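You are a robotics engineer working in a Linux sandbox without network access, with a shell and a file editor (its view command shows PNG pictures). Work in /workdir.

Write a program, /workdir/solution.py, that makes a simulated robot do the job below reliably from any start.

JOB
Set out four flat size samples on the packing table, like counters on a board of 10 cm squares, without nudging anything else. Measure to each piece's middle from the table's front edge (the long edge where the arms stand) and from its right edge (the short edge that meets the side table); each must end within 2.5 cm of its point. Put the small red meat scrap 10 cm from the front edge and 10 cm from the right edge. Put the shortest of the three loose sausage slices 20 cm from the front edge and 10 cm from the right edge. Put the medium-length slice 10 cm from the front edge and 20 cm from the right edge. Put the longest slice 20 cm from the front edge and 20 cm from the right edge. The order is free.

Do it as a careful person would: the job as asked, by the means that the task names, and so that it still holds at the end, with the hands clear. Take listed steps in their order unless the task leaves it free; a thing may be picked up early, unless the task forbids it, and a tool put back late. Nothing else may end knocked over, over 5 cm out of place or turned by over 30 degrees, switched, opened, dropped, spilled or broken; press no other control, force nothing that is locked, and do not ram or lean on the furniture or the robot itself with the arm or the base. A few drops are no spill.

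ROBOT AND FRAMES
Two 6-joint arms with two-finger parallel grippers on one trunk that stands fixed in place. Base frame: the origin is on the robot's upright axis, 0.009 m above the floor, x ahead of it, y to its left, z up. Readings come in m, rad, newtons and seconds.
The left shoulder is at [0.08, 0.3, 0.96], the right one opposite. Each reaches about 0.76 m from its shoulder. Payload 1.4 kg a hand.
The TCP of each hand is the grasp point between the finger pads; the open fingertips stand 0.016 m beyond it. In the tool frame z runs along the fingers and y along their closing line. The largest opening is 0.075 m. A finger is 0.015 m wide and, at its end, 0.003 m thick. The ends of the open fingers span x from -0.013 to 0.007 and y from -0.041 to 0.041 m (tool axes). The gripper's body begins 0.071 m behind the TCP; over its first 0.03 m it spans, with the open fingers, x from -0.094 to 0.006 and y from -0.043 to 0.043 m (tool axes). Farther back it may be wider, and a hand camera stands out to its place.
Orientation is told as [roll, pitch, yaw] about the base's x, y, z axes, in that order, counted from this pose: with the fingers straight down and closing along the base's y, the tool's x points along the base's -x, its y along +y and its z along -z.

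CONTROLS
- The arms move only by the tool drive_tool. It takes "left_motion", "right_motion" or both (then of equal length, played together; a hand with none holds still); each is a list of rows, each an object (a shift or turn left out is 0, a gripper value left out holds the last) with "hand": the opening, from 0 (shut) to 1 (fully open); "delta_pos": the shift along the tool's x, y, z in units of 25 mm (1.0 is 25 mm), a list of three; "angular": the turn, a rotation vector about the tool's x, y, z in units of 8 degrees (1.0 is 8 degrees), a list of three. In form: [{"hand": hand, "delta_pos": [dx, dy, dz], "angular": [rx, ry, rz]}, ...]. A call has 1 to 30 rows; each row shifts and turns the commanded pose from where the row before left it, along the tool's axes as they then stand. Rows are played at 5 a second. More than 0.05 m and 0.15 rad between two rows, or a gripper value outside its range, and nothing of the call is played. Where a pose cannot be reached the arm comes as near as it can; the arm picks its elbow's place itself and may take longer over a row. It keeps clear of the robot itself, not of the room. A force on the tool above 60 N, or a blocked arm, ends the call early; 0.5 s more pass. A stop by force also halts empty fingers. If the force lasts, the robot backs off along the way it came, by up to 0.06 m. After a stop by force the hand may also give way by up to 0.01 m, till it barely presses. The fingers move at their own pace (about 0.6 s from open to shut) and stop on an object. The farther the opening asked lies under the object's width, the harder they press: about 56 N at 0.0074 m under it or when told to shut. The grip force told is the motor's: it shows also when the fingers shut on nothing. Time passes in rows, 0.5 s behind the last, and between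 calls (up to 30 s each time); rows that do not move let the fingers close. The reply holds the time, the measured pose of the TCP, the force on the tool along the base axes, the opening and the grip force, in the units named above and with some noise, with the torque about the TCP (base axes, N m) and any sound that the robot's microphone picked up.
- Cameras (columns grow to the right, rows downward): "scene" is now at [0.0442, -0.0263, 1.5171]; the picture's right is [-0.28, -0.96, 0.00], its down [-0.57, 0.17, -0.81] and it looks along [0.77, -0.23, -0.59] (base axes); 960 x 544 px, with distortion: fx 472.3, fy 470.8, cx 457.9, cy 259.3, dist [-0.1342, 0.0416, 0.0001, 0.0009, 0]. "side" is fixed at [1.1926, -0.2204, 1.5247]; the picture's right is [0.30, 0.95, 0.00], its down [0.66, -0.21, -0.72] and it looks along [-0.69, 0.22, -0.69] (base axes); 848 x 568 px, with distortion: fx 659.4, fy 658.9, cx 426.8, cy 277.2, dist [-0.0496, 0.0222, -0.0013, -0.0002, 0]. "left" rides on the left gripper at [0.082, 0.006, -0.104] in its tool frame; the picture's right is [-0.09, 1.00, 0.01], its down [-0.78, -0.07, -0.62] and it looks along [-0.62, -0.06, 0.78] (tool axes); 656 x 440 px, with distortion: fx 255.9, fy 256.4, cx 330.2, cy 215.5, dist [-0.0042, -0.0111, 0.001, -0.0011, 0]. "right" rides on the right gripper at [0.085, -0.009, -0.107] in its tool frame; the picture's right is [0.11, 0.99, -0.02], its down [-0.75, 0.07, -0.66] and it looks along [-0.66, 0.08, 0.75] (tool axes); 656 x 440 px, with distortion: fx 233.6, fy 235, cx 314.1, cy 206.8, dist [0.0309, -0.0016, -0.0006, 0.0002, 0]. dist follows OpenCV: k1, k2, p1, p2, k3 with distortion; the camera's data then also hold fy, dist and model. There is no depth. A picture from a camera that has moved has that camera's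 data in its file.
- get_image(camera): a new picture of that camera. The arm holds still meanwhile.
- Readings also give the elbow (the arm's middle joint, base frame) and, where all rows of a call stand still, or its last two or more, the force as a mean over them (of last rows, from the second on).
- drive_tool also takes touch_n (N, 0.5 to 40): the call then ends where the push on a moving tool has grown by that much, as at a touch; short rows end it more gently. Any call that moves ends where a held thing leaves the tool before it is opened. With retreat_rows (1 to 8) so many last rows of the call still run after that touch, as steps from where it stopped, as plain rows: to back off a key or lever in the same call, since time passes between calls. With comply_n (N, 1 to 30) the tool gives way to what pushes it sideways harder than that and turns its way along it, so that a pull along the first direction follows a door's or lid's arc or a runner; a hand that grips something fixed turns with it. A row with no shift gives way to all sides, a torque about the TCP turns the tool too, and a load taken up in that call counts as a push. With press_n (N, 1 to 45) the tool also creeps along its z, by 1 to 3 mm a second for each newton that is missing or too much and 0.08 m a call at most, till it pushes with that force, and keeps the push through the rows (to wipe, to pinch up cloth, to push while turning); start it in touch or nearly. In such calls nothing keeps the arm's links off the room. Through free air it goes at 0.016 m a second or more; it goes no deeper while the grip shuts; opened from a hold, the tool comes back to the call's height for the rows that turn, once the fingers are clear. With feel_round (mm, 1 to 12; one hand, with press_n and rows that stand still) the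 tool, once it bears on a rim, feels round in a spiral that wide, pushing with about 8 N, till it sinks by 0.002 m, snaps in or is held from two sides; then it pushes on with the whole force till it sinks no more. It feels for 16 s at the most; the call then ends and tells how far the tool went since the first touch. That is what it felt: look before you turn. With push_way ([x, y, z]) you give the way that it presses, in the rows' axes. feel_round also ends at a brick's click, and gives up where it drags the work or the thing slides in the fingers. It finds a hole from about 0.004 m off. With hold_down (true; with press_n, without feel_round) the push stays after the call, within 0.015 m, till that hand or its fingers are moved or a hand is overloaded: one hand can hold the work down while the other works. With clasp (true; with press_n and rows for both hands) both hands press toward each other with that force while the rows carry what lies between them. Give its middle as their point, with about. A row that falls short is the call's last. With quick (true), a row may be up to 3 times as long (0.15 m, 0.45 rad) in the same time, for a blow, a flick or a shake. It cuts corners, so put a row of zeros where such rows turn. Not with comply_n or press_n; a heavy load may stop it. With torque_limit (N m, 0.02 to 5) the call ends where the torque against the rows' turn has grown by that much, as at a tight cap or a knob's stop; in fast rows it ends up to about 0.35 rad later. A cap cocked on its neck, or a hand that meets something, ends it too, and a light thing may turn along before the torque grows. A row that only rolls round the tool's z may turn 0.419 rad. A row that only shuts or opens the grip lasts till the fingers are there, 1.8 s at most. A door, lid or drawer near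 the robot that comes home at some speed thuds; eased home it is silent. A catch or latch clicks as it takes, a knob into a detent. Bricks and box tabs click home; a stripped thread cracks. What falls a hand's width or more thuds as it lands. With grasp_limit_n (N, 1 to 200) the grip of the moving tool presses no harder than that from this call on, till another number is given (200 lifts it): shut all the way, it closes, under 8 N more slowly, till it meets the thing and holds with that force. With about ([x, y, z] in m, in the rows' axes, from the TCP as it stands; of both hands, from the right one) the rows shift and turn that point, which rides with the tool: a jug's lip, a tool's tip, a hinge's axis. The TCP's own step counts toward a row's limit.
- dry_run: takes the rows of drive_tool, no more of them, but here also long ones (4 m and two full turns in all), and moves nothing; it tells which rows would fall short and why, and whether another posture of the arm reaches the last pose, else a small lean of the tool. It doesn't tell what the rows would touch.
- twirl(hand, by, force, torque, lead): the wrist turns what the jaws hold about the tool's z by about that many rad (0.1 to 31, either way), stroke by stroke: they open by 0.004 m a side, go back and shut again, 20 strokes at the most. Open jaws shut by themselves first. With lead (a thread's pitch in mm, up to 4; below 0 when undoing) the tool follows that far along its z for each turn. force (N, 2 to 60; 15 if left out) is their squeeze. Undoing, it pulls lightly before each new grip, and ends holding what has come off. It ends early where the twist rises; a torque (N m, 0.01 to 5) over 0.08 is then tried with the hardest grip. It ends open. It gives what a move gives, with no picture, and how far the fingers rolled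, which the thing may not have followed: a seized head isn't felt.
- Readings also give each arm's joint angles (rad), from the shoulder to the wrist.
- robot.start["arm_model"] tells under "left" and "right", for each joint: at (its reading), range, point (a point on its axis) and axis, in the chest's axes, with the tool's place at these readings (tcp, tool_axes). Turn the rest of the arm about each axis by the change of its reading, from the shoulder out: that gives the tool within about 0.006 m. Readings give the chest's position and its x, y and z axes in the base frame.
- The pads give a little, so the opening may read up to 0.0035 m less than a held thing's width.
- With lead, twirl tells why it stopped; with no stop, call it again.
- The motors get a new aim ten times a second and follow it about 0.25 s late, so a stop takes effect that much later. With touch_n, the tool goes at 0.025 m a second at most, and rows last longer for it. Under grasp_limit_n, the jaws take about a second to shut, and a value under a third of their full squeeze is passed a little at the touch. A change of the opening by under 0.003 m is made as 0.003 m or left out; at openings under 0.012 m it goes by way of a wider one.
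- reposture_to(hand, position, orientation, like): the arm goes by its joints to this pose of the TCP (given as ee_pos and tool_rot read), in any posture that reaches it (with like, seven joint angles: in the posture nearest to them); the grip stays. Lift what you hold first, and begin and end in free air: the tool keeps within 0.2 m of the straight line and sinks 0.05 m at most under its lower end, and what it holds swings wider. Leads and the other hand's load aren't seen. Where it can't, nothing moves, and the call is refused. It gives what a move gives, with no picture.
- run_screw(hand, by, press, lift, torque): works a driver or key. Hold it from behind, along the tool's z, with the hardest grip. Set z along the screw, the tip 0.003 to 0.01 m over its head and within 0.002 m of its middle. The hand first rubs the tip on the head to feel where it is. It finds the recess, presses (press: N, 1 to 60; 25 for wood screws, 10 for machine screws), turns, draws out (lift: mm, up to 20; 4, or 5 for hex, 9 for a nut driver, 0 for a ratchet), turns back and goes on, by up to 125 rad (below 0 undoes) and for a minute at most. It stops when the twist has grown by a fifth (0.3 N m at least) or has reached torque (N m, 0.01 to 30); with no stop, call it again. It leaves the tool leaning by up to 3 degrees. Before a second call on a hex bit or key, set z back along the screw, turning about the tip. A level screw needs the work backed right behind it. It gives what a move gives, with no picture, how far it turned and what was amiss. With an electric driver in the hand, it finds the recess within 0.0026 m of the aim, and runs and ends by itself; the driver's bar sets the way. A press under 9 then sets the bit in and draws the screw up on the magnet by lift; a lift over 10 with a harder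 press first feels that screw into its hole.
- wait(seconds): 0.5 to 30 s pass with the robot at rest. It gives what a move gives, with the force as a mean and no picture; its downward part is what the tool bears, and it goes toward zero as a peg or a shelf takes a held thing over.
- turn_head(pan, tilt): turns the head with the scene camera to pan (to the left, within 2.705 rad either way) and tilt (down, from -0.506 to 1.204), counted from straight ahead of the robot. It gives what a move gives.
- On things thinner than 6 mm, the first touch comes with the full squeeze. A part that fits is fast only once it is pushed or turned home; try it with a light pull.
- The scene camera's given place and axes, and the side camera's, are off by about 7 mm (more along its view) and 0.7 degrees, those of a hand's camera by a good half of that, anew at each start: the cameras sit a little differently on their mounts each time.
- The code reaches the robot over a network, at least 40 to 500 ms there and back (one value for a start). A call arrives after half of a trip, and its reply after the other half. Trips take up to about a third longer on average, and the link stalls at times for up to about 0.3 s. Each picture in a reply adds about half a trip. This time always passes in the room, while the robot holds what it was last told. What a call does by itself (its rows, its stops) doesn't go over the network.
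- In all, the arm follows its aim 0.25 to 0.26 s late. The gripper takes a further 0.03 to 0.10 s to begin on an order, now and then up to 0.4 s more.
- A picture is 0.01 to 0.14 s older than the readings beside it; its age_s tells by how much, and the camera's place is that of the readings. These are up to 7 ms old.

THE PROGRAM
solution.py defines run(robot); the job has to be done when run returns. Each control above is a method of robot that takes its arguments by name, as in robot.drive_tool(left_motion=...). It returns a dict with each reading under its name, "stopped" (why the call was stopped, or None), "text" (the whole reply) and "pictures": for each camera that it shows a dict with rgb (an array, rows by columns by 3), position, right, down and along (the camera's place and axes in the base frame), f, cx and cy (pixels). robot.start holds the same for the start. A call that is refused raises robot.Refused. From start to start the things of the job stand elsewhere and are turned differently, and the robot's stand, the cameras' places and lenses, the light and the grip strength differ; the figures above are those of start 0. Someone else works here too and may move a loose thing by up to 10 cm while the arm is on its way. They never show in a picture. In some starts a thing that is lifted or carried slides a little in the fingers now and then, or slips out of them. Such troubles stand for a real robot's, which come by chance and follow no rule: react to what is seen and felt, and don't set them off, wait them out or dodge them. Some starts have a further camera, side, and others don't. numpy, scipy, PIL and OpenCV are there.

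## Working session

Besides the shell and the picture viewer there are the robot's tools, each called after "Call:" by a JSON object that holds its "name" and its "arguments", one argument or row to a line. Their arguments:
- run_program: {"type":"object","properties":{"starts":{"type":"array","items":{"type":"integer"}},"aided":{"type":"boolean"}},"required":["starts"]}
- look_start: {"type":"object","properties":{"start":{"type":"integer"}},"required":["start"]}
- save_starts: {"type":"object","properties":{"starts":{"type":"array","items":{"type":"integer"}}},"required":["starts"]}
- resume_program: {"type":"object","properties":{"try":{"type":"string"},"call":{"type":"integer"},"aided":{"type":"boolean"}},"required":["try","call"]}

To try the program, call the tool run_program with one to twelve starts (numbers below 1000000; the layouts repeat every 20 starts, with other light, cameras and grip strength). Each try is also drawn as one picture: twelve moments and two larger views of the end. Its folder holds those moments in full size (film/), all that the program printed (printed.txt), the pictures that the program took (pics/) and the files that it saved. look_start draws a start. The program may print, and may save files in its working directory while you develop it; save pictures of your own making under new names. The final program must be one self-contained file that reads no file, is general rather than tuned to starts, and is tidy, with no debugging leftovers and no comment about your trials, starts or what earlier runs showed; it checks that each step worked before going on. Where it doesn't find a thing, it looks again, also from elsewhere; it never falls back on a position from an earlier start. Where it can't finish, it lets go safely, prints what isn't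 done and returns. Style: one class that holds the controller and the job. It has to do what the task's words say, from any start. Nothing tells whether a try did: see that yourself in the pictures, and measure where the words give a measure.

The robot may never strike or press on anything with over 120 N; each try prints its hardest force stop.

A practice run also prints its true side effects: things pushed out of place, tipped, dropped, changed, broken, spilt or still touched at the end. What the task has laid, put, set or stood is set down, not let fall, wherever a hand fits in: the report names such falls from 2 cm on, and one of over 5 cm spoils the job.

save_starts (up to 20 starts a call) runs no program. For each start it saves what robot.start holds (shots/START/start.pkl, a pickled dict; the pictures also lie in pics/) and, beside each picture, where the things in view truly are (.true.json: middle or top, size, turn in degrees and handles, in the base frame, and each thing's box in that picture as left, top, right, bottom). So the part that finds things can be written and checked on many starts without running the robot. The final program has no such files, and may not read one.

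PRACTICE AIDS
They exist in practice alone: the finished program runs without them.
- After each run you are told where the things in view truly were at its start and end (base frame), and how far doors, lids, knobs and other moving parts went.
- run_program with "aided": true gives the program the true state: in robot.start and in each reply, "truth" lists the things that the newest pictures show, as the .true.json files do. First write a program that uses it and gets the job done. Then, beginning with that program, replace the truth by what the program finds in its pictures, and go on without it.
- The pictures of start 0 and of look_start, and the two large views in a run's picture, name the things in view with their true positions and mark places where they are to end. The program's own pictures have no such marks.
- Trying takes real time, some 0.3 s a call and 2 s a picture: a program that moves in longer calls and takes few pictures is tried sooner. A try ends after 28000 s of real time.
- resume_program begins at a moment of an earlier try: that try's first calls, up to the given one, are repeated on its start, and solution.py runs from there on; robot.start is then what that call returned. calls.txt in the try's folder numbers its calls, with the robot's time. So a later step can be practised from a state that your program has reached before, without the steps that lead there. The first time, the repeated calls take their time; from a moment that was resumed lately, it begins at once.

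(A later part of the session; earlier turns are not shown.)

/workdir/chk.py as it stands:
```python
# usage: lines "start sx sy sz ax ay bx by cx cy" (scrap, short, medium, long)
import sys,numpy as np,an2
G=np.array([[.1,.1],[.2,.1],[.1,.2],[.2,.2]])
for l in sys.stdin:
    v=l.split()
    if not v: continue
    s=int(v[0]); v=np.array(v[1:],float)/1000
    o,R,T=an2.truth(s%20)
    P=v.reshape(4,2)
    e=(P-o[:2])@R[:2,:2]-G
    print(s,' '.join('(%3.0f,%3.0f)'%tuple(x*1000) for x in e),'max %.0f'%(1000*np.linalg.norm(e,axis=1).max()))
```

Call:
{"name": "run_program", "arguments": {
  "starts": [63,64,66,67,68,72,77,60,61,76]
}}

```text
start 63: the program ran to its end; ended at 178 s after 135 calls; force stops 0; side effects: none; picture: runs/030_start63/film.png
truly, at the start (base frame, m): sausage scrap middle [0.521, -0.437, 0.856], turned -147.0 degrees; packing table top [0.704, 0.557, 0.853], turned -84.0 degrees; loose sausage slice middle [0.667, -0.373, 0.856]; loose sausage slice middle [0.656, -0.264, 0.857]; loose sausage slice middle [0.622, -0.157, 0.858]; top pouch of the fan middle [0.49, 0.435, 0.856]; lower pouch of the fan middle [0.493, 0.432, 0.854]; lower pouch of the fan middle [0.509, 0.419, 0.855]; lower pouch of the fan middle [0.505, 0.427, 0.855]; lower pouch of the fan middle [0.51, 0.418, 0.854]; sealed sausage pack middle [0.636, 0.545, 0.868], turned 19.0 degrees
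truly, at the end (base frame, m): sausage scrap middle [0.491, -0.369, 0.856], turned -125.0 degrees; packing table top [0.704, 0.557, 0.853], turned -84.0 degrees; loose sausage slice middle [0.594, -0.36, 0.856]; loose sausage slice middle [0.483, -0.273, 0.857]; loose sausage slice middle [0.58, -0.257, 0.858]; top pouch of the fan middle [0.49, 0.435, 0.856]; lower pouch of the fan middle [0.493, 0.432, 0.854]; lower pouch of the fan middle [0.505, 0.427, 0.855]; lower pouch of the fan middle [0.509, 0.419, 0.855]; lower pouch of the fan middle [0.51, 0.418, 0.854]; sealed sausage pack middle [0.565, 0.7, 0.868], turned -167.0 degrees
truly, parts that move: kitchen scale tare button slides from 0 (shut) to 2 (open) mm: -0 at the start, -0 to -0 on the way, -0 at the end
The meat scrap lies 0.2 cm from its point.
The medium slice lies 0.6 cm from its point.
The shortest slice lies 0.4 cm from its point.
The longest slice lies 0.3 cm from its point.

start 64: the program ran to its end; ended at 235 s after 157 calls; force stops 0; side effects: none; picture: runs/030_start64/film.png
truly, at the start (base frame, m): sausage scrap middle [0.46, -0.363, 0.856], turned 34.0 degrees; loose sausage slice middle [0.667, -0.293, 0.857]; loose sausage slice middle [0.657, -0.184, 0.858]; loose sausage slice middle [0.624, -0.077, 0.858]; top pouch of the fan middle [0.499, 0.517, 0.856]; lower pouch of the fan middle [0.503, 0.514, 0.854]; lower pouch of the fan middle [0.518, 0.501, 0.856]; lower pouch of the fan middle [0.519, 0.5, 0.855]; lower pouch of the fan middle [0.514, 0.508, 0.855]; part-filled pouch middle [0.476, -0.009, 0.865]; slice of the part-filled pouch middle [0.518, 0.012, 0.865]; slice of the part-filled pouch middle [0.506, 0.008, 0.858]; slice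 of the part-filled pouch middle [0.486, -0.017, 0.858]; slice of the part-filled pouch middle [0.503, -0.013, 0.866]; slice of the part-filled pouch middle [0.486, -0.036, 0.866]; slice of the part-filled pouch middle [0.468, -0.045, 0.858]
truly, at the end (base frame, m): sausage scrap middle [0.489, -0.29, 0.857], turned 33.0 degrees; packing table top [0.715, 0.636, 0.854], turned -84.0 degrees; loose sausage slice middle [0.587, -0.279, 0.857]; loose sausage slice middle [0.478, -0.19, 0.858]; loose sausage slice middle [0.572, -0.178, 0.858]; top pouch of the fan middle [0.499, 0.517, 0.856]; lower pouch of the fan middle [0.503, 0.514, 0.854]; lower pouch of the fan middle [0.514, 0.508, 0.855]; lower pouch of the fan middle [0.518, 0.501, 0.856]; lower pouch of the fan middle [0.519, 0.5, 0.855]
truly, parts that move: kitchen scale tare button slides from 0 (shut) to 2 (open) mm: -0 at the start, -0 to -0 on the way, -0 at the end
Setback with the medium slice: it is not between the fingers.
The meat scrap lies 0.3 cm from its point.
The medium slice lies 0.2 cm from its point.
The shortest slice lies 0.1 cm from its point.
The longest slice lies 0.3 cm from its point.

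start 66: the program ran to its end; ended at 204 s after 136 calls; force stops 0; side effects: none; picture: runs/030_start66/film.png
truly, at the start (base frame, m): sausage scrap middle [0.586, -0.361, 0.844], turned 68.0 degrees; loose sausage slice middle [0.677, -0.317, 0.844]; loose sausage slice middle [0.668, -0.208, 0.845]; loose sausage slice middle [0.638, -0.1, 0.846]; top pouch of the fan middle [0.522, 0.496, 0.844]; lower pouch of the fan middle [0.525, 0.493, 0.842]; lower pouch of the fan middle [0.54, 0.479, 0.843]; lower pouch of the fan middle [0.541, 0.479, 0.842]; lower pouch of the fan middle [0.537, 0.487, 0.843]; part-filled pouch middle [0.49, -0.03, 0.852]; slice of the part-filled pouch middle [0.533, -0.009, 0.853]; slice of the part-filled pouch middle [0.521, -0.013, 0.845]; slice of the part-filled pouch middle [0.5, -0.038, 0.845]; slice of the part-filled pouch middle [0.517, -0.034, 0.853]; slice of the part-filled pouch middle [0.5, -0.057, 0.853]; slice of the part-filled pouch middle [0.482, -0.066, 0.845]
truly, at the end (base frame, m): sausage scrap middle [0.501, -0.302, 0.844], turned 106.0 degrees; packing table top [0.739, 0.612, 0.841], turned -85.0 degrees; loose sausage slice middle [0.603, -0.301, 0.844]; loose sausage slice middle [0.492, -0.21, 0.845]; loose sausage slice middle [0.592, -0.193, 0.846]; top pouch of the fan middle [0.522, 0.496, 0.844]; lower pouch of the fan middle [0.525, 0.493, 0.842]; lower pouch of the fan middle [0.537, 0.487, 0.843]; lower pouch of the fan middle [0.54, 0.479, 0.843]; lower pouch of the fan middle [0.541, 0.479, 0.842]
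truly, parts that move: kitchen scale tare button slides from 0 (shut) to 2 (open) mm: -0 at the start, -0 to -0 on the way, -0 at the end
The meat scrap lies 0.3 cm from its point.
The medium slice lies 0.6 cm from its point.
The shortest slice lies 0.4 cm from its point.
The longest slice lies 0.2 cm from its point.

start 67: the program ran to its end; ended at 175 s after 128 calls; force stops 0; side effects: none; picture: runs/030_start67/film.png
truly, at the start (base frame, m): sausage scrap middle [0.355, -0.253, 0.855], turned 105.0 degrees; packing table top [0.695, 0.628, 0.852], turned -87.0 degrees; loose sausage slice middle [0.607, -0.299, 0.855]; loose sausage slice middle [0.602, -0.189, 0.856]; loose sausage slice middle [0.574, -0.081, 0.857]; slice of the part-filled pouch middle [0.413, -0.051, 0.863]; slice of the part-filled pouch middle [0.419, -0.043, 0.856]; slice of the part-filled pouch middle [0.438, -0.034, 0.864]; part-filled pouch middle [0.429, -0.007, 0.863]; slice of the part-filled pouch middle [0.439, -0.016, 0.856]; slice of the part-filled pouch middle [0.455, -0.012, 0.864]; slice of the part-filled pouch middle [0.46, 0.009, 0.856]; slice of the part-filled pouch middle [0.472, 0.013, 0.863]; lower pouch of the fan middle [0.493, 0.501, 0.854]; lower pouch of the fan middle [0.494, 0.5, 0.853]; top pouch of the fan middle [0.475, 0.517, 0.855]
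truly, at the end (base frame, m): sausage scrap middle [0.431, -0.283, 0.855], turned 107.0 degrees; packing table top [0.695, 0.628, 0.852], turned -87.0 degrees; loose sausage slice middle [0.527, -0.281, 0.855]; loose sausage slice middle [0.421, -0.193, 0.856]; loose sausage slice middle [0.52, -0.182, 0.857]; top pouch of the fan middle [0.475, 0.517, 0.855]; lower pouch of the fan middle [0.478, 0.514, 0.852]; lower pouch of the fan middle [0.489, 0.508, 0.853]; lower pouch of the fan middle [0.493, 0.501, 0.854]; lower pouch of the fan middle [0.494, 0.5, 0.853]
truly, parts that move: kitchen scale tare button slides from 0 (shut) to 2 (open) mm: -0 at the start, -0 to -0 on the way, -0 at the end
The meat scrap lies 0.2 cm from its point.
The medium slice lies 0.8 cm from its point.
The shortest slice lies 0.3 cm from its point.
The longest slice lies 0.3 cm from its point.

start 68: the program ran to its end; ended at 219 s after 137 calls; force stops 0; side effects: none; picture: runs/030_start68/film.png
truly, at the start (base frame, m): sausage scrap middle [0.467, -0.342, 0.853], turned -92.0 degrees; loose sausage slice middle [0.601, -0.291, 0.854]; loose sausage slice middle [0.598, -0.181, 0.854]; loose sausage slice middle [0.572, -0.072, 0.855]; lower pouch of the fan middle [0.503, 0.511, 0.853]; lower pouch of the fan middle [0.504, 0.51, 0.851]; top pouch of the fan middle [0.485, 0.528, 0.853]; lower pouch of the fan middle [0.489, 0.525, 0.851]; lower pouch of the fan middle [0.5, 0.519, 0.852]; part-filled pouch middle [0.428, 0.005, 0.862]; slice of the part-filled pouch middle [0.472, 0.024, 0.862]; slice of the part-filled pouch middle [0.46, 0.02, 0.855]; slice of the part-filled pouch middle [0.455, 0.0, 0.862]; slice of the part-filled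 pouch middle [0.438, -0.004, 0.855]; slice of the part-filled pouch middle [0.437, -0.022, 0.862]; slice of the part-filled pouch middle [0.418, -0.031, 0.855]
truly, at the end (base frame, m): sausage scrap middle [0.426, -0.271, 0.853], turned -84.0 degrees; loose sausage slice middle [0.526, -0.265, 0.854]; loose sausage slice middle [0.423, -0.167, 0.855]; loose sausage slice middle [0.519, -0.159, 0.855]; top pouch of the fan middle [0.485, 0.528, 0.853]; lower pouch of the fan middle [0.489, 0.525, 0.851]; lower pouch of the fan middle [0.5, 0.519, 0.852]; lower pouch of the fan middle [0.503, 0.511, 0.853]; lower pouch of the fan middle [0.504, 0.51, 0.851]
The meat scrap lies 0.1 cm from its point.
The medium slice lies 0.2 cm from its point.
The shortest slice lies 0.2 cm from its point.
The longest slice lies 0.6 cm from its point.

start 72: the program ran to its end; ended at 198 s after 133 calls; force stops 0; side effects: none; picture: runs/030_start72/film.png
truly, at the start (base frame, m): sausage scrap middle [0.366, 0.126, 0.852], turned -8.0 degrees; loose sausage slice middle [0.609, 0.201, 0.852]; loose sausage slice middle [0.597, 0.31, 0.853]; loose sausage slice middle [0.563, 0.417, 0.854]; slice of the part-filled pouch middle [0.399, 0.437, 0.861]; slice of the part-filled pouch middle [0.406, 0.445, 0.853]; slice of the part-filled pouch middle [0.424, 0.455, 0.861]; part-filled pouch middle [0.413, 0.482, 0.86]; slice of the part-filled pouch middle [0.423, 0.474, 0.853]; slice of the part-filled pouch middle [0.44, 0.479, 0.861]; slice of the part-filled pouch middle [0.443, 0.5, 0.853]; slice of the part-filled pouch middle [0.455, 0.504, 0.861]; steel tray middle [0.623, -0.603, 0.869], turned -79.0 degrees
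truly, at the end (base frame, m): sausage scrap middle [0.43, 0.205, 0.852], turned -2.0 degrees; packing table top [0.64, 1.131, 0.849], turned -83.0 degrees; loose sausage slice middle [0.522, 0.219, 0.852]; loose sausage slice middle [0.411, 0.303, 0.853]; loose sausage slice middle [0.512, 0.314, 0.854]; slice of the part-filled pouch middle [0.399, 0.437, 0.861]; part-filled pouch middle [0.413, 0.482, 0.86]; slice of the part-filled pouch middle [0.406, 0.445, 0.853]; slice of the part-filled pouch middle [0.424, 0.455, 0.861]; slice of the part-filled pouch middle [0.423, 0.474, 0.853]; slice of the part-filled pouch middle [0.44, 0.479, 0.861]; slice of the part-filled pouch middle [0.443, 0.5, 0.853]; slice of the part-filled pouch middle [0.455, 0.504, 0.861]; steel tray middle [0.623, -0.603, 0.869], turned -79.0 degrees
truly, parts that move: kitchen scale tare button slides from 0 (shut) to 2 (open) mm: -0 at the start, -0 to -0 on the way, -0 at the end
The meat scrap lies 0.1 cm from its point.
The medium slice lies 0.8 cm from its point.
The shortest slice lies 0.7 cm from its point.
The longest slice lies 0.4 cm from its point.

start 77: the program ran to its end; ended at 202 s after 139 calls; force stops 0; side effects: none; picture: runs/030_start77/film.png
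truly, at the start (base frame, m): sausage scrap middle [0.447, -0.379, 0.848], turned 62.0 degrees; loose sausage slice middle [0.602, -0.32, 0.849]; loose sausage slice middle [0.6, -0.211, 0.85]; loose sausage slice middle [0.575, -0.101, 0.85]; top pouch of the fan middle [0.492, 0.499, 0.848]; lower pouch of the fan middle [0.51, 0.482, 0.848]; lower pouch of the fan middle [0.496, 0.497, 0.846]; lower pouch of the fan middle [0.511, 0.481, 0.847]; lower pouch of the fan middle [0.507, 0.49, 0.847]; slice of the part-filled pouch middle [0.475, -0.005, 0.857]; part-filled pouch middle [0.432, -0.023, 0.857]; slice of the part-filled pouch middle [0.464, -0.009, 0.85]; slice of the part-filled pouch middle [0.458, -0.029, 0.858]; slice of the part-filled pouch middle [0.441, -0.032, 0.85]; slice of the part-filled pouch middle [0.44, -0.051, 0.858]; slice of the part-filled pouch middle [0.422, -0.059, 0.85]
truly, at the end (base frame, m): sausage scrap middle [0.423, -0.306, 0.849], turned 88.0 degrees; packing table top [0.715, 0.603, 0.846], turned -88.0 degrees; loose sausage slice middle [0.532, -0.298, 0.849]; loose sausage slice middle [0.42, -0.207, 0.85]; loose sausage slice middle [0.521, -0.19, 0.85]; top pouch of the fan middle [0.492, 0.499, 0.848]; lower pouch of the fan middle [0.496, 0.497, 0.846]; lower pouch of the fan middle [0.507, 0.49, 0.847]; lower pouch of the fan middle [0.51, 0.482, 0.848]; lower pouch of the fan middle [0.511, 0.481, 0.847]
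truly, parts that move: kitchen scale tare button slides from 0 (shut) to 2 (open) mm: -0 at the start, -0 to -0 on the way, -0 at the end
The meat scrap lies 0.9 cm from its point.
The medium slice lies 1.0 cm from its point.
The shortest slice lies 0.4 cm from its point.
The longest slice lies 0.4 cm from its point.

start 60: the program ran to its end; ended at 267 s after 173 calls; force stops 0; side effects: none; picture: runs/030_start60/film.png
truly, at the start (base frame, m): sausage scrap middle [0.599, -0.213, 0.844], turned 113.0 degrees; packing table top [0.822, 0.59, 0.841], turned -90.0 degrees; loose sausage slice middle [0.675, -0.329, 0.844]; loose sausage slice middle [0.677, -0.219, 0.845]; loose sausage slice middle [0.656, -0.109, 0.846]; slice of the part-filled pouch middle [0.497, -0.069, 0.853]; slice of the part-filled pouch middle [0.504, -0.061, 0.846]; slice of the part-filled pouch middle [0.523, -0.054, 0.853]; part-filled pouch middle [0.516, -0.026, 0.853]; slice of the part-filled pouch middle [0.525, -0.035, 0.846]; slice of the part-filled pouch middle [0.542, -0.032, 0.853]; slice of the part-filled pouch middle [0.548, -0.012, 0.846]; slice of the part-filled pouch middle [0.56, -0.009, 0.853]; top pouch of the fan middle [0.596, 0.494, 0.844]; lower pouch of the fan middle [0.599, 0.491, 0.842]; lower pouch of the fan middle [0.612, 0.476, 0.843]
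truly, at the end (base frame, m): sausage scrap middle [0.504, -0.297, 0.844], turned 121.0 degrees; packing table top [0.822, 0.59, 0.841], turned -90.0 degrees; loose sausage slice middle [0.606, -0.308, 0.844]; loose sausage slice middle [0.497, -0.204, 0.845]; loose sausage slice middle [0.611, -0.203, 0.846]; top pouch of the fan middle [0.596, 0.494, 0.844]; lower pouch of the fan middle [0.599, 0.491, 0.842]; lower pouch of the fan middle [0.61, 0.484, 0.843]; lower pouch of the fan middle [0.612, 0.476, 0.843]; lower pouch of the fan middle [0.613, 0.475, 0.842]
truly, parts that move: kitchen scale tare button slides from 0 (shut) to 2 (open) mm: -0 at the start, -0 to -0 on the way, -0 at the end
The meat scrap lies 0.4 cm from its point.
The medium slice lies 0.7 cm from its point.
The shortest slice lies 0.7 cm from its point.
The longest slice lies 1.0 cm from its point.

start 61: the program ran to its end; ended at 224 s after 159 calls; force stops 0; side effects: none; picture: runs/030_start61/film.png
truly, at the start (base frame, m): sausage scrap middle [0.479, -0.159, 0.852], turned 69.0 degrees; loose sausage slice middle [0.678, -0.309, 0.853]; loose sausage slice middle [0.669, -0.2, 0.854]; loose sausage slice middle [0.637, -0.092, 0.854]; top pouch of the fan middle [0.513, 0.501, 0.852]; lower pouch of the fan middle [0.516, 0.499, 0.85]; lower pouch of the fan middle [0.532, 0.485, 0.852]; lower pouch of the fan middle [0.533, 0.485, 0.851]; lower pouch of the fan middle [0.528, 0.493, 0.851]; part-filled pouch middle [0.488, -0.024, 0.861]; slice of the part-filled pouch middle [0.53, -0.003, 0.861]; slice of the part-filled pouch middle [0.519, -0.007, 0.854]; slice of the part-filled pouch middle [0.498, -0.033, 0.854]; slice of the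 part-filled pouch middle [0.515, -0.028, 0.861]; slice of the part-filled pouch middle [0.499, -0.051, 0.861]; slice of the part-filled pouch middle [0.48, -0.061, 0.854]
truly, at the end (base frame, m): sausage scrap middle [0.5, -0.301, 0.852], turned 52.0 degrees; loose sausage slice middle [0.602, -0.29, 0.853]; loose sausage slice middle [0.496, -0.201, 0.854]; loose sausage slice middle [0.589, -0.189, 0.854]; top pouch of the fan middle [0.513, 0.501, 0.852]; lower pouch of the fan middle [0.516, 0.499, 0.85]; lower pouch of the fan middle [0.528, 0.493, 0.851]; lower pouch of the fan middle [0.532, 0.485, 0.852]; lower pouch of the fan middle [0.533, 0.485, 0.851]
truly, parts that move: kitchen scale tare button slides from 0 (shut) to 2 (open) mm: -0 at the start, -0 to -0 on the way, -0 at the end
Setback with the medium slice: it is not between the fingers.
The meat scrap lies 0.3 cm from its point.
The medium slice lies 0.2 cm from its point.
The shortest slice lies 0.1 cm from its point.
The longest slice lies 0.2 cm from its point.

start 76: the program ran to its end; ended at 195 s after 129 calls; force stops 0; side effects: none; picture: runs/030_start76/film.png
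truly, at the start (base frame, m): sausage scrap middle [0.572, -0.379, 0.857], turned 155.0 degrees; packing table top [0.708, 0.536, 0.855], turned -87.0 degrees; loose sausage slice middle [0.615, -0.39, 0.858]; loose sausage slice middle [0.611, -0.28, 0.859]; loose sausage slice middle [0.584, -0.171, 0.859]; slice of the part-filled pouch middle [0.422, -0.14, 0.866]; top pouch of the fan middle [0.488, 0.427, 0.857]; lower pouch of the fan middle [0.491, 0.425, 0.855]; slice of the part-filled pouch middle [0.429, -0.133, 0.859]; lower pouch of the fan middle [0.505, 0.411, 0.857]; lower pouch of the fan middle [0.502, 0.418, 0.856]; lower pouch of the fan middle [0.507, 0.41, 0.856]; slice of the part-filled pouch middle [0.448, -0.124, 0.866]; part-filled pouch middle [0.438, -0.096, 0.866]; slice of the part-filled pouch middle [0.448, -0.105, 0.859]; slice of the part-filled pouch middle [0.465, -0.101, 0.866]
truly, at the end (base frame, m): sausage scrap middle [0.438, -0.372, 0.857], turned 155.0 degrees; loose sausage slice middle [0.535, -0.372, 0.858]; loose sausage slice middle [0.435, -0.272, 0.859]; loose sausage slice middle [0.528, -0.266, 0.859]; top pouch of the fan middle [0.488, 0.427, 0.857]; lower pouch of the fan middle [0.491, 0.425, 0.855]; lower pouch of the fan middle [0.502, 0.418, 0.856]; lower pouch of the fan middle [0.505, 0.411, 0.857]; lower pouch of the fan middle [0.507, 0.41, 0.856]; sealed sausage pack middle [0.579, 0.688, 0.87], turned -170.0 degrees
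truly, parts that move: kitchen scale tare button slides from 0 (shut) to 2 (open) mm: -0 at the start, -0 to -0 on the way, -0 at the end
The meat scrap lies 0.3 cm from its point.
The medium slice lies 0.2 cm from its point.
The shortest slice lies 0.5 cm from its point.
The longest slice lies 0.4 cm from its point.
```

```bash
cd /workdir && python chk.py <<'E'
63 491 -369 594 -360 483 -273 580 -257
64 489 -290 587 -279 478 -190 572 -178
66 501 -302 603 -301 492 -210 592 -193
67 431 -283 527 -281 421 -193 520 -182
68 426 -271 526 -265 423 -167 519 -159
72 430 205 522 219 411 303 512 314
77 423 -306 532 -298 420 -207 521 -190
60 504 -297 606 -308 497 -204 611 -203
61 500 -301 602 -290 496 -201 589 -189
76 438 -372 535 -372 435 -272 528 -266
E
python moves.py runs/030*; cp main.py main_v9.py
```

```text
63 (  2, -1) (  5, -4) (  5, -5) (  3,  0) max 7
64 ( -0, -3) ( -2, -2) ( -1, -3) ( -6, -0) max 6
66 (  3,  5) (  4, -2) (  2, -2) (  3,  6) max 7
67 (  2,  1) ( -2, -2) ( -3, -8) ( -4, -3) max 9
68 (  2,  2) (  3,  4) (  3,  6) ( -0, 10) max 10
72 ( -1, -0) ( -8,  3) ( -8, -0) ( -7, -1) max 8
77 ( -2, -5) (  7, -1) ( -2, -6) ( -1,  8) max 8
60 (  5,  6) (  7, -4) ( -2, -1) ( 12,  1) max 12
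61 (  0, -0) (  3,  1) (  5, -0) ( -1,  3) max 5
76 (  1,  1) ( -3, -3) (  2,  1) ( -4,  3) max 5
s60 t15 mea r (195,187) 13x10 y-50 t33 a-14 td2 8.0/3.3x3 8.0/3.0, 8.0/2.6, -> (102,104) 14x9
s60 t70 med r (273,182) 84x34 y-25 t39 a-28 td1 24.9/0.7x2 24.9/0.2, 24.9/0.2, -> (106,189) 87x31
s60 t123 med r (106,189) 87x31 y-40 t6 a-2 td1 23.4/0.7x1 23.4/0.2, 23.4/0.2, -> (95,195) 87x31
s60 t169 sho r (272,74) 56x25 y-40 t39 a-24 td1 19.2/0.1x1 19.2/0.5, 19.2/0.3, -> (204,95) 57x23
s60 t219 lon r (254,291) 106x39 y5 t36 a-10 td1 29.3/0.6x1 29.3/1.0, 29.3/0.6, -> (210,197) 109x38
s61 t12 mea r (90,242) 16x10 y50 t6 a2 td1 7.5/6.1x3 7.5/5.1, 7.5/5.7, -> (97,100) 15x9
s61 t56 med r (274,184) 86x34 y-25 t42 a-28 td1 24.3/0.3x2 24.3/0.4, -> (132,201) 92x31 check_hold it is not between the finger
s61 t99 med r (132,201) 92x31 y-50 t6 a-1 td1 24.0/1.2x1 23.7/0.1, 23.7/0.3, -> (102,201) 93x32
s61 t141 sho r (274,75) 56x24 y-35 t42 a-30 td1 18.9/0.3x1 18.9/0.1, 18.9/0.1, -> (199,100) 57x22
s61 t181 lon r (255,293) 107x39 y5 t36 a-10 td1 29.4/0.8x1 29.1/0.7, 29.1/0.4, -> (198,201) 110x38
s63 t12 mea r (121,28) 14x10 y55 t0 a-24 td1 8.8/4.8x3 8.6/4.3, 8.6/4.2, -> (100,98) 15x10
s63 t58 med r (275,184) 87x34 y-40 t36 a-13 td1 26.4/0.1x1 25.5/0.8, 25.5/0.3, -> (103,194) 89x32
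s63 t99 sho r (274,76) 56x24 y-50 t39 a-15 td1 16.9/0.0x2 16.9/0.6, 16.9/0.1, -> (203,97) 59x21
s63 t139 lon r (256,293) 106x40 y-5 t27 a-1 td1 30.6/1.3x1 30.6/0.5, 30.6/0.7, -> (203,199) 108x40
s64 t13 mea r (63,27) 16x10 y20 t6 a-2 td1 8.6/6.1x2 8.6/5.8, 8.6/5.3, -> (99,97) 16x10
s64 t50 med r (279,188) 87x34 y-25 t39 a-28 td1 24.5/0.8x2 24.1/0.1, -> (182,190) 89x31 check_hold it is not between the finger
s64 t101 med r (182,190) 89x31 y-55 t18 a-3 td1 23.8/0.1x1 23.8/0.1, 23.8/0.2, -> (98,199) 90x31
s64 t145 sho r (278,76) 56x24 y-45 t42 a-20 td1 18.7/0.3x1 18.7/0.3, 18.7/0.0, -> (199,99) 59x22
s64 t191 lon r (260,299) 108x39 y0 t36 a-6 td1 31.0/0.4x1 31.0/0.1, 31.0/0.2, -> (197,202) 110x39
s66 t12 mea r (178,38) 13x11 y105 t0 a-41 td1 8.7/4.8x4 8.7/4.7, 8.7/5.2, -> (100,103) 13x9
s66 t67 med r (272,182) 81x31 y-30 t39 a-23 td1 24.5/0.0x1 24.5/0.3, 24.5/0.2, -> (99,194) 85x30
s66 t111 sho r (271,74) 53x21 y-40 t39 a-25 td1 15.0/0.3x2 15.0/0.3, 15.0/0.3, -> (200,97) 57x18
s66 t158 lon r (254,290) 102x38 y0 t36 a-5 td1 28.1/1.2x1 27.9/0.3, 27.9/0.4, -> (200,202) 107x36
s67 t13 mea r (25,137) 14x9 y-75 t6 a-4 td1 8.5/6.2x2 8.5/4.7, 8.5/5.9, -> (101,102) 13x9
s67 t54 med r (279,187) 88x34 y-40 t30 a-13 td1 24.9/0.4x2 24.9/0.5, 24.9/0.3, -> (96,195) 90x33
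s67 t97 sho r (278,77) 57x25 y-50 t27 a-16 td1 18.9/0.4x1 18.9/0.1, 18.9/0.3, -> (198,99) 59x23
s67 t134 lon r (259,298) 109x40 y-5 t27 a0 td1 30.9/0.1x1 30.9/0.4, 30.9/0.3, -> (198,198) 111x39
s68 t14 mea r (138,27) 16x9 y95 t0 a3 td1 8.6/5.3x2 8.6/5.2, 8.6/4.7, -> (100,99) 16x8
s68 t63 med r (274,183) 86x34 y-35 t33 a-18 td1 26.6/0.0x1 26.6/0.2, 26.6/0.1, -> (101,202) 88x33
s68 t115 sho r (272,74) 57x25 y-50 t30 a-15 td1 19.4/0.8x1 19.4/0.0, 19.4/0.1, -> (199,102) 58x23
s68 t169 lon r (254,291) 107x40 y-5 t30 a0 td1 30.6/0.3x1 30.6/0.3, 30.6/0.6, -> (198,206) 109x39
s72 t14 mea l (26,28) 17x9 y0 t3 a-7 td2 9.0/6.3x2 8.7/6.3, 8.7/5.7, -> (99,99) 18x9
s72 t62 med l (280,186) 86x37 y-50 t27 a-3 td1 29.2/0.7x1 29.2/0.3, 29.2/0.4, -> (92,202) 85x36
s72 t108 sho l (279,75) 60x26 y-60 t33 a-8 td1 18.6/1.7x2 18.4/0.8, 18.4/0.1, -> (193,102) 60x25
s72 t152 lon l (260,298) 109x42 y0 t18 a-2 td1 32.4/0.4x1 32.4/0.6, 32.4/0.0, -> (196,200) 109x41
s76 t14 mea r (233,89) 14x8 y-30 t18 a-1 td1 8.3/7.3x2 8.3/5.9, 8.3/6.2, -> (99,103) 13x8
s76 t55 med r (277,186) 86x34 y-50 t30 a-3 td1 26.2/0.3x1 26.2/0.1, 26.2/0.2, -> (101,202) 90x32
s76 t102 sho r (276,76) 56x24 y-55 t30 a-10 td1 16.6/0.8x2 16.6/0.1, 16.6/0.1, -> (197,98) 60x21
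s76 t148 lon r (258,296) 107x40 y0 t21 a-6 td1 29.3/3.5x2 28.6/0.9, 28.6/0.8, -> (197,203) 109x39
s77 t13 mea r (118,21) 14x9 y80 t0 a-30 td2 8.8/4.6x5 8.8/3.4, 8.8/4.5, -> (95,93) 13x10
s77 t69 med r (274,183) 86x34 y-45 t27 a-8 td1 23.8/0.5x2 23.8/0.2, 23.8/0.1, -> (95,191) 90x31
s77 t115 sho r (273,74) 56x24 y-55 t24 a-10 td1 18.9/0.1x1 18.9/0.3, 18.9/0.1, -> (203,98) 59x22
s77 t159 lon r (254,291) 106x39 y0 t21 a-5 td1 29.0/0.3x1 29.0/0.9, 29.0/1.1, -> (198,204) 109x38
```

View /workdir/runs/030_start60/film.png

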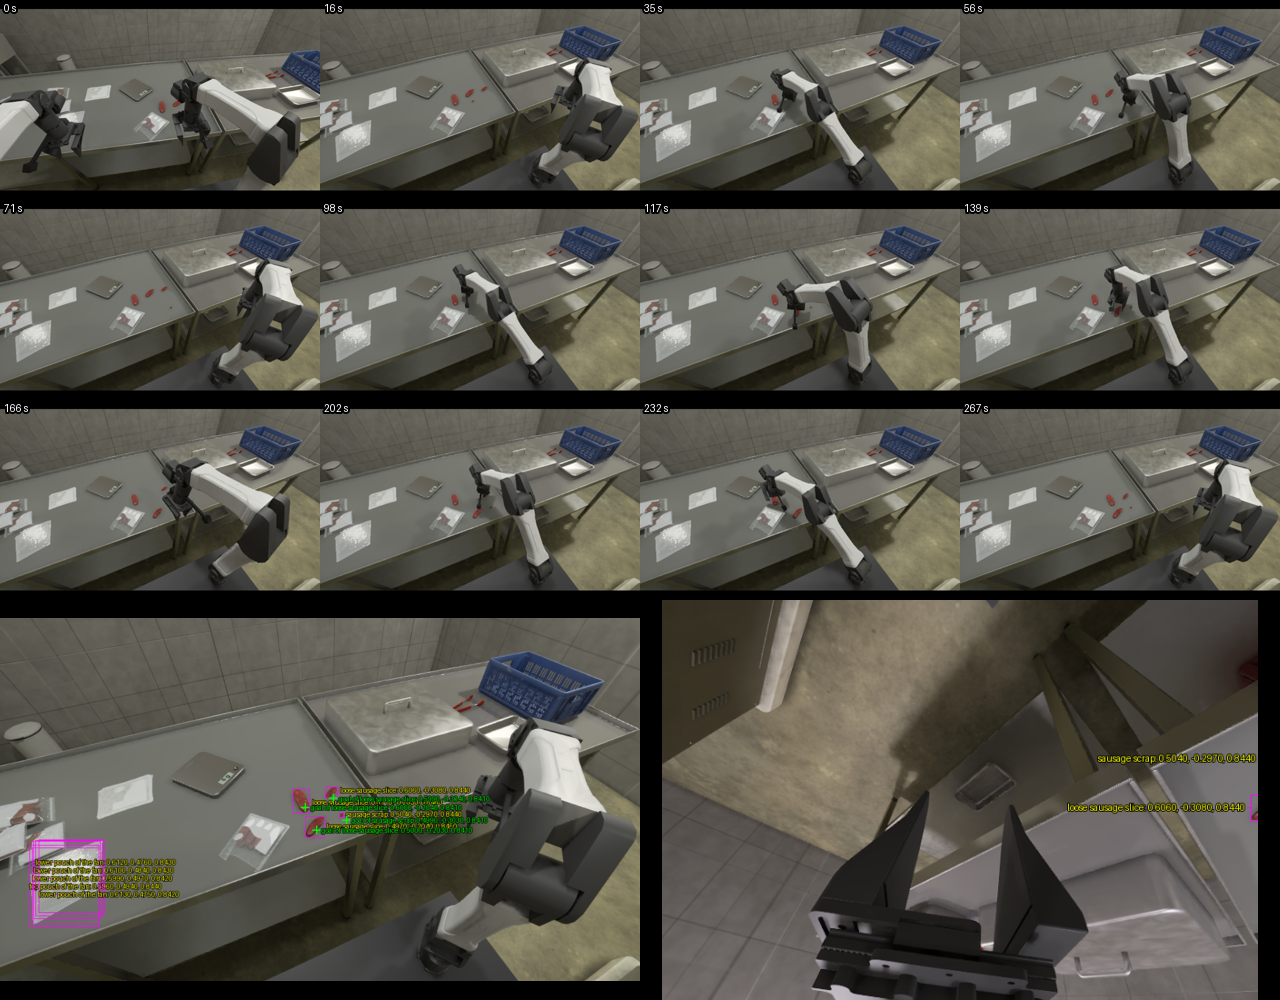

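```bash
cd /workdir && awk 'length>118{print FILENAME": "FNR": "length}' main.py; python -m pyflakes main.py 2>&1 | head; grep -n "import\|open(" main.py; cp main.py solution.py; grep -A40 "survey" runs/030_start64/debug.txt | sed -n '/ 50\.[0-9] /,/101\.[0-9] /p' | cut -c1-170 | head -50
```

```text
main.py: 761: 119
python3.13: No module named pyflakes
10:from contextlib import suppress
11:from itertools import product
12:from types import SimpleNamespace
14:import cv2
15:import numpy as np
16:from scipy import ndimage
17:from scipy.optimize import least_squares
18:from scipy.spatial.transform import Rotation
 50.9 #37 survey corner [ 399.6 -405.   850. ] 
     shortest slice [277.8  76.2] 56x24 h114 oval 0.99 red 0.71 
     medium slice [278.8 187.5] 87x34 h127 oval 0.98 red 0.71 
     longest slice [259.3 298.2] 108x39 h174 oval 0.98 red 0.62 
     meat scrap [99.3 96.9] 16x10 h-162 oval 1.00 red 0.45
 50.9 #37 plan_grip right cost 1.6 yaw -25 tilt 42 open 75 tip [278.4 187.7   0. ] to [100. 200.]
 59.6 #41 sight shift [  1.7 -10.   -2.7] bend [ 0.   0.1 -0.6 -0.1] n 2 seen True cam 2 tip [225.8 209.7  73.6]
 59.6 #41 plan_grip right cost 1.3 yaw -25 tilt 39 open 75 tip [278.4 187.7   0. ] to [100. 200.]
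 61.6 #42 glide tip [247.9 201.9  40.7] w 74.9 f 0.1 tilt 39 roll -0.1
 62.7 #44 sight shift [ 2.2 -7.8 -2.6] bend [ 0.   0.1 -0.6 -0.2] n 4 seen True cam 3 tip [248.6 204.1  40.7]
 64.5 #45 glide tip [279.9 188.6  22.1] w 74.9 f 0.0 tilt 39 roll 0.1
 66.2 #46 glide tip [278.3 188.4   2.4] w 74.9 f 0.1 tilt 39 roll -0.1
 67.3 #47 glide tip [279.7 188.8   1.8] w 74.9 f 0.0 tilt 40 roll 0.1
 67.3 #47 touch_down shift [ 2.2 -7.8 -4.4] tip [279.7 188.8   0. ] w 74.9 f 0.0 tilt 40 roll 0.1
 68.4 #49 sight shift [ 5.1 -8.3 -4.4] bend [ 0.   0.1 -0.5 -0.1] n 5 seen True cam 4 tip [282.7 188.3   0. ]
 69.8 #50 glide tip [282.8 188.5   0.9] w 74.9 f 0.1 tilt 40 roll 0.7
 76.9 #51 jaws tip [280.4 188.4   0.5] w 24.5 f 1.4 tilt 40 roll 0.6
 78.3 #52 jaws tip [280.4 188.4   0.5] w 24.5 f 0.8 tilt 40 roll 0.6
 78.3 #52 plan_release [101.3 197.1   0. ] yaw -65
```

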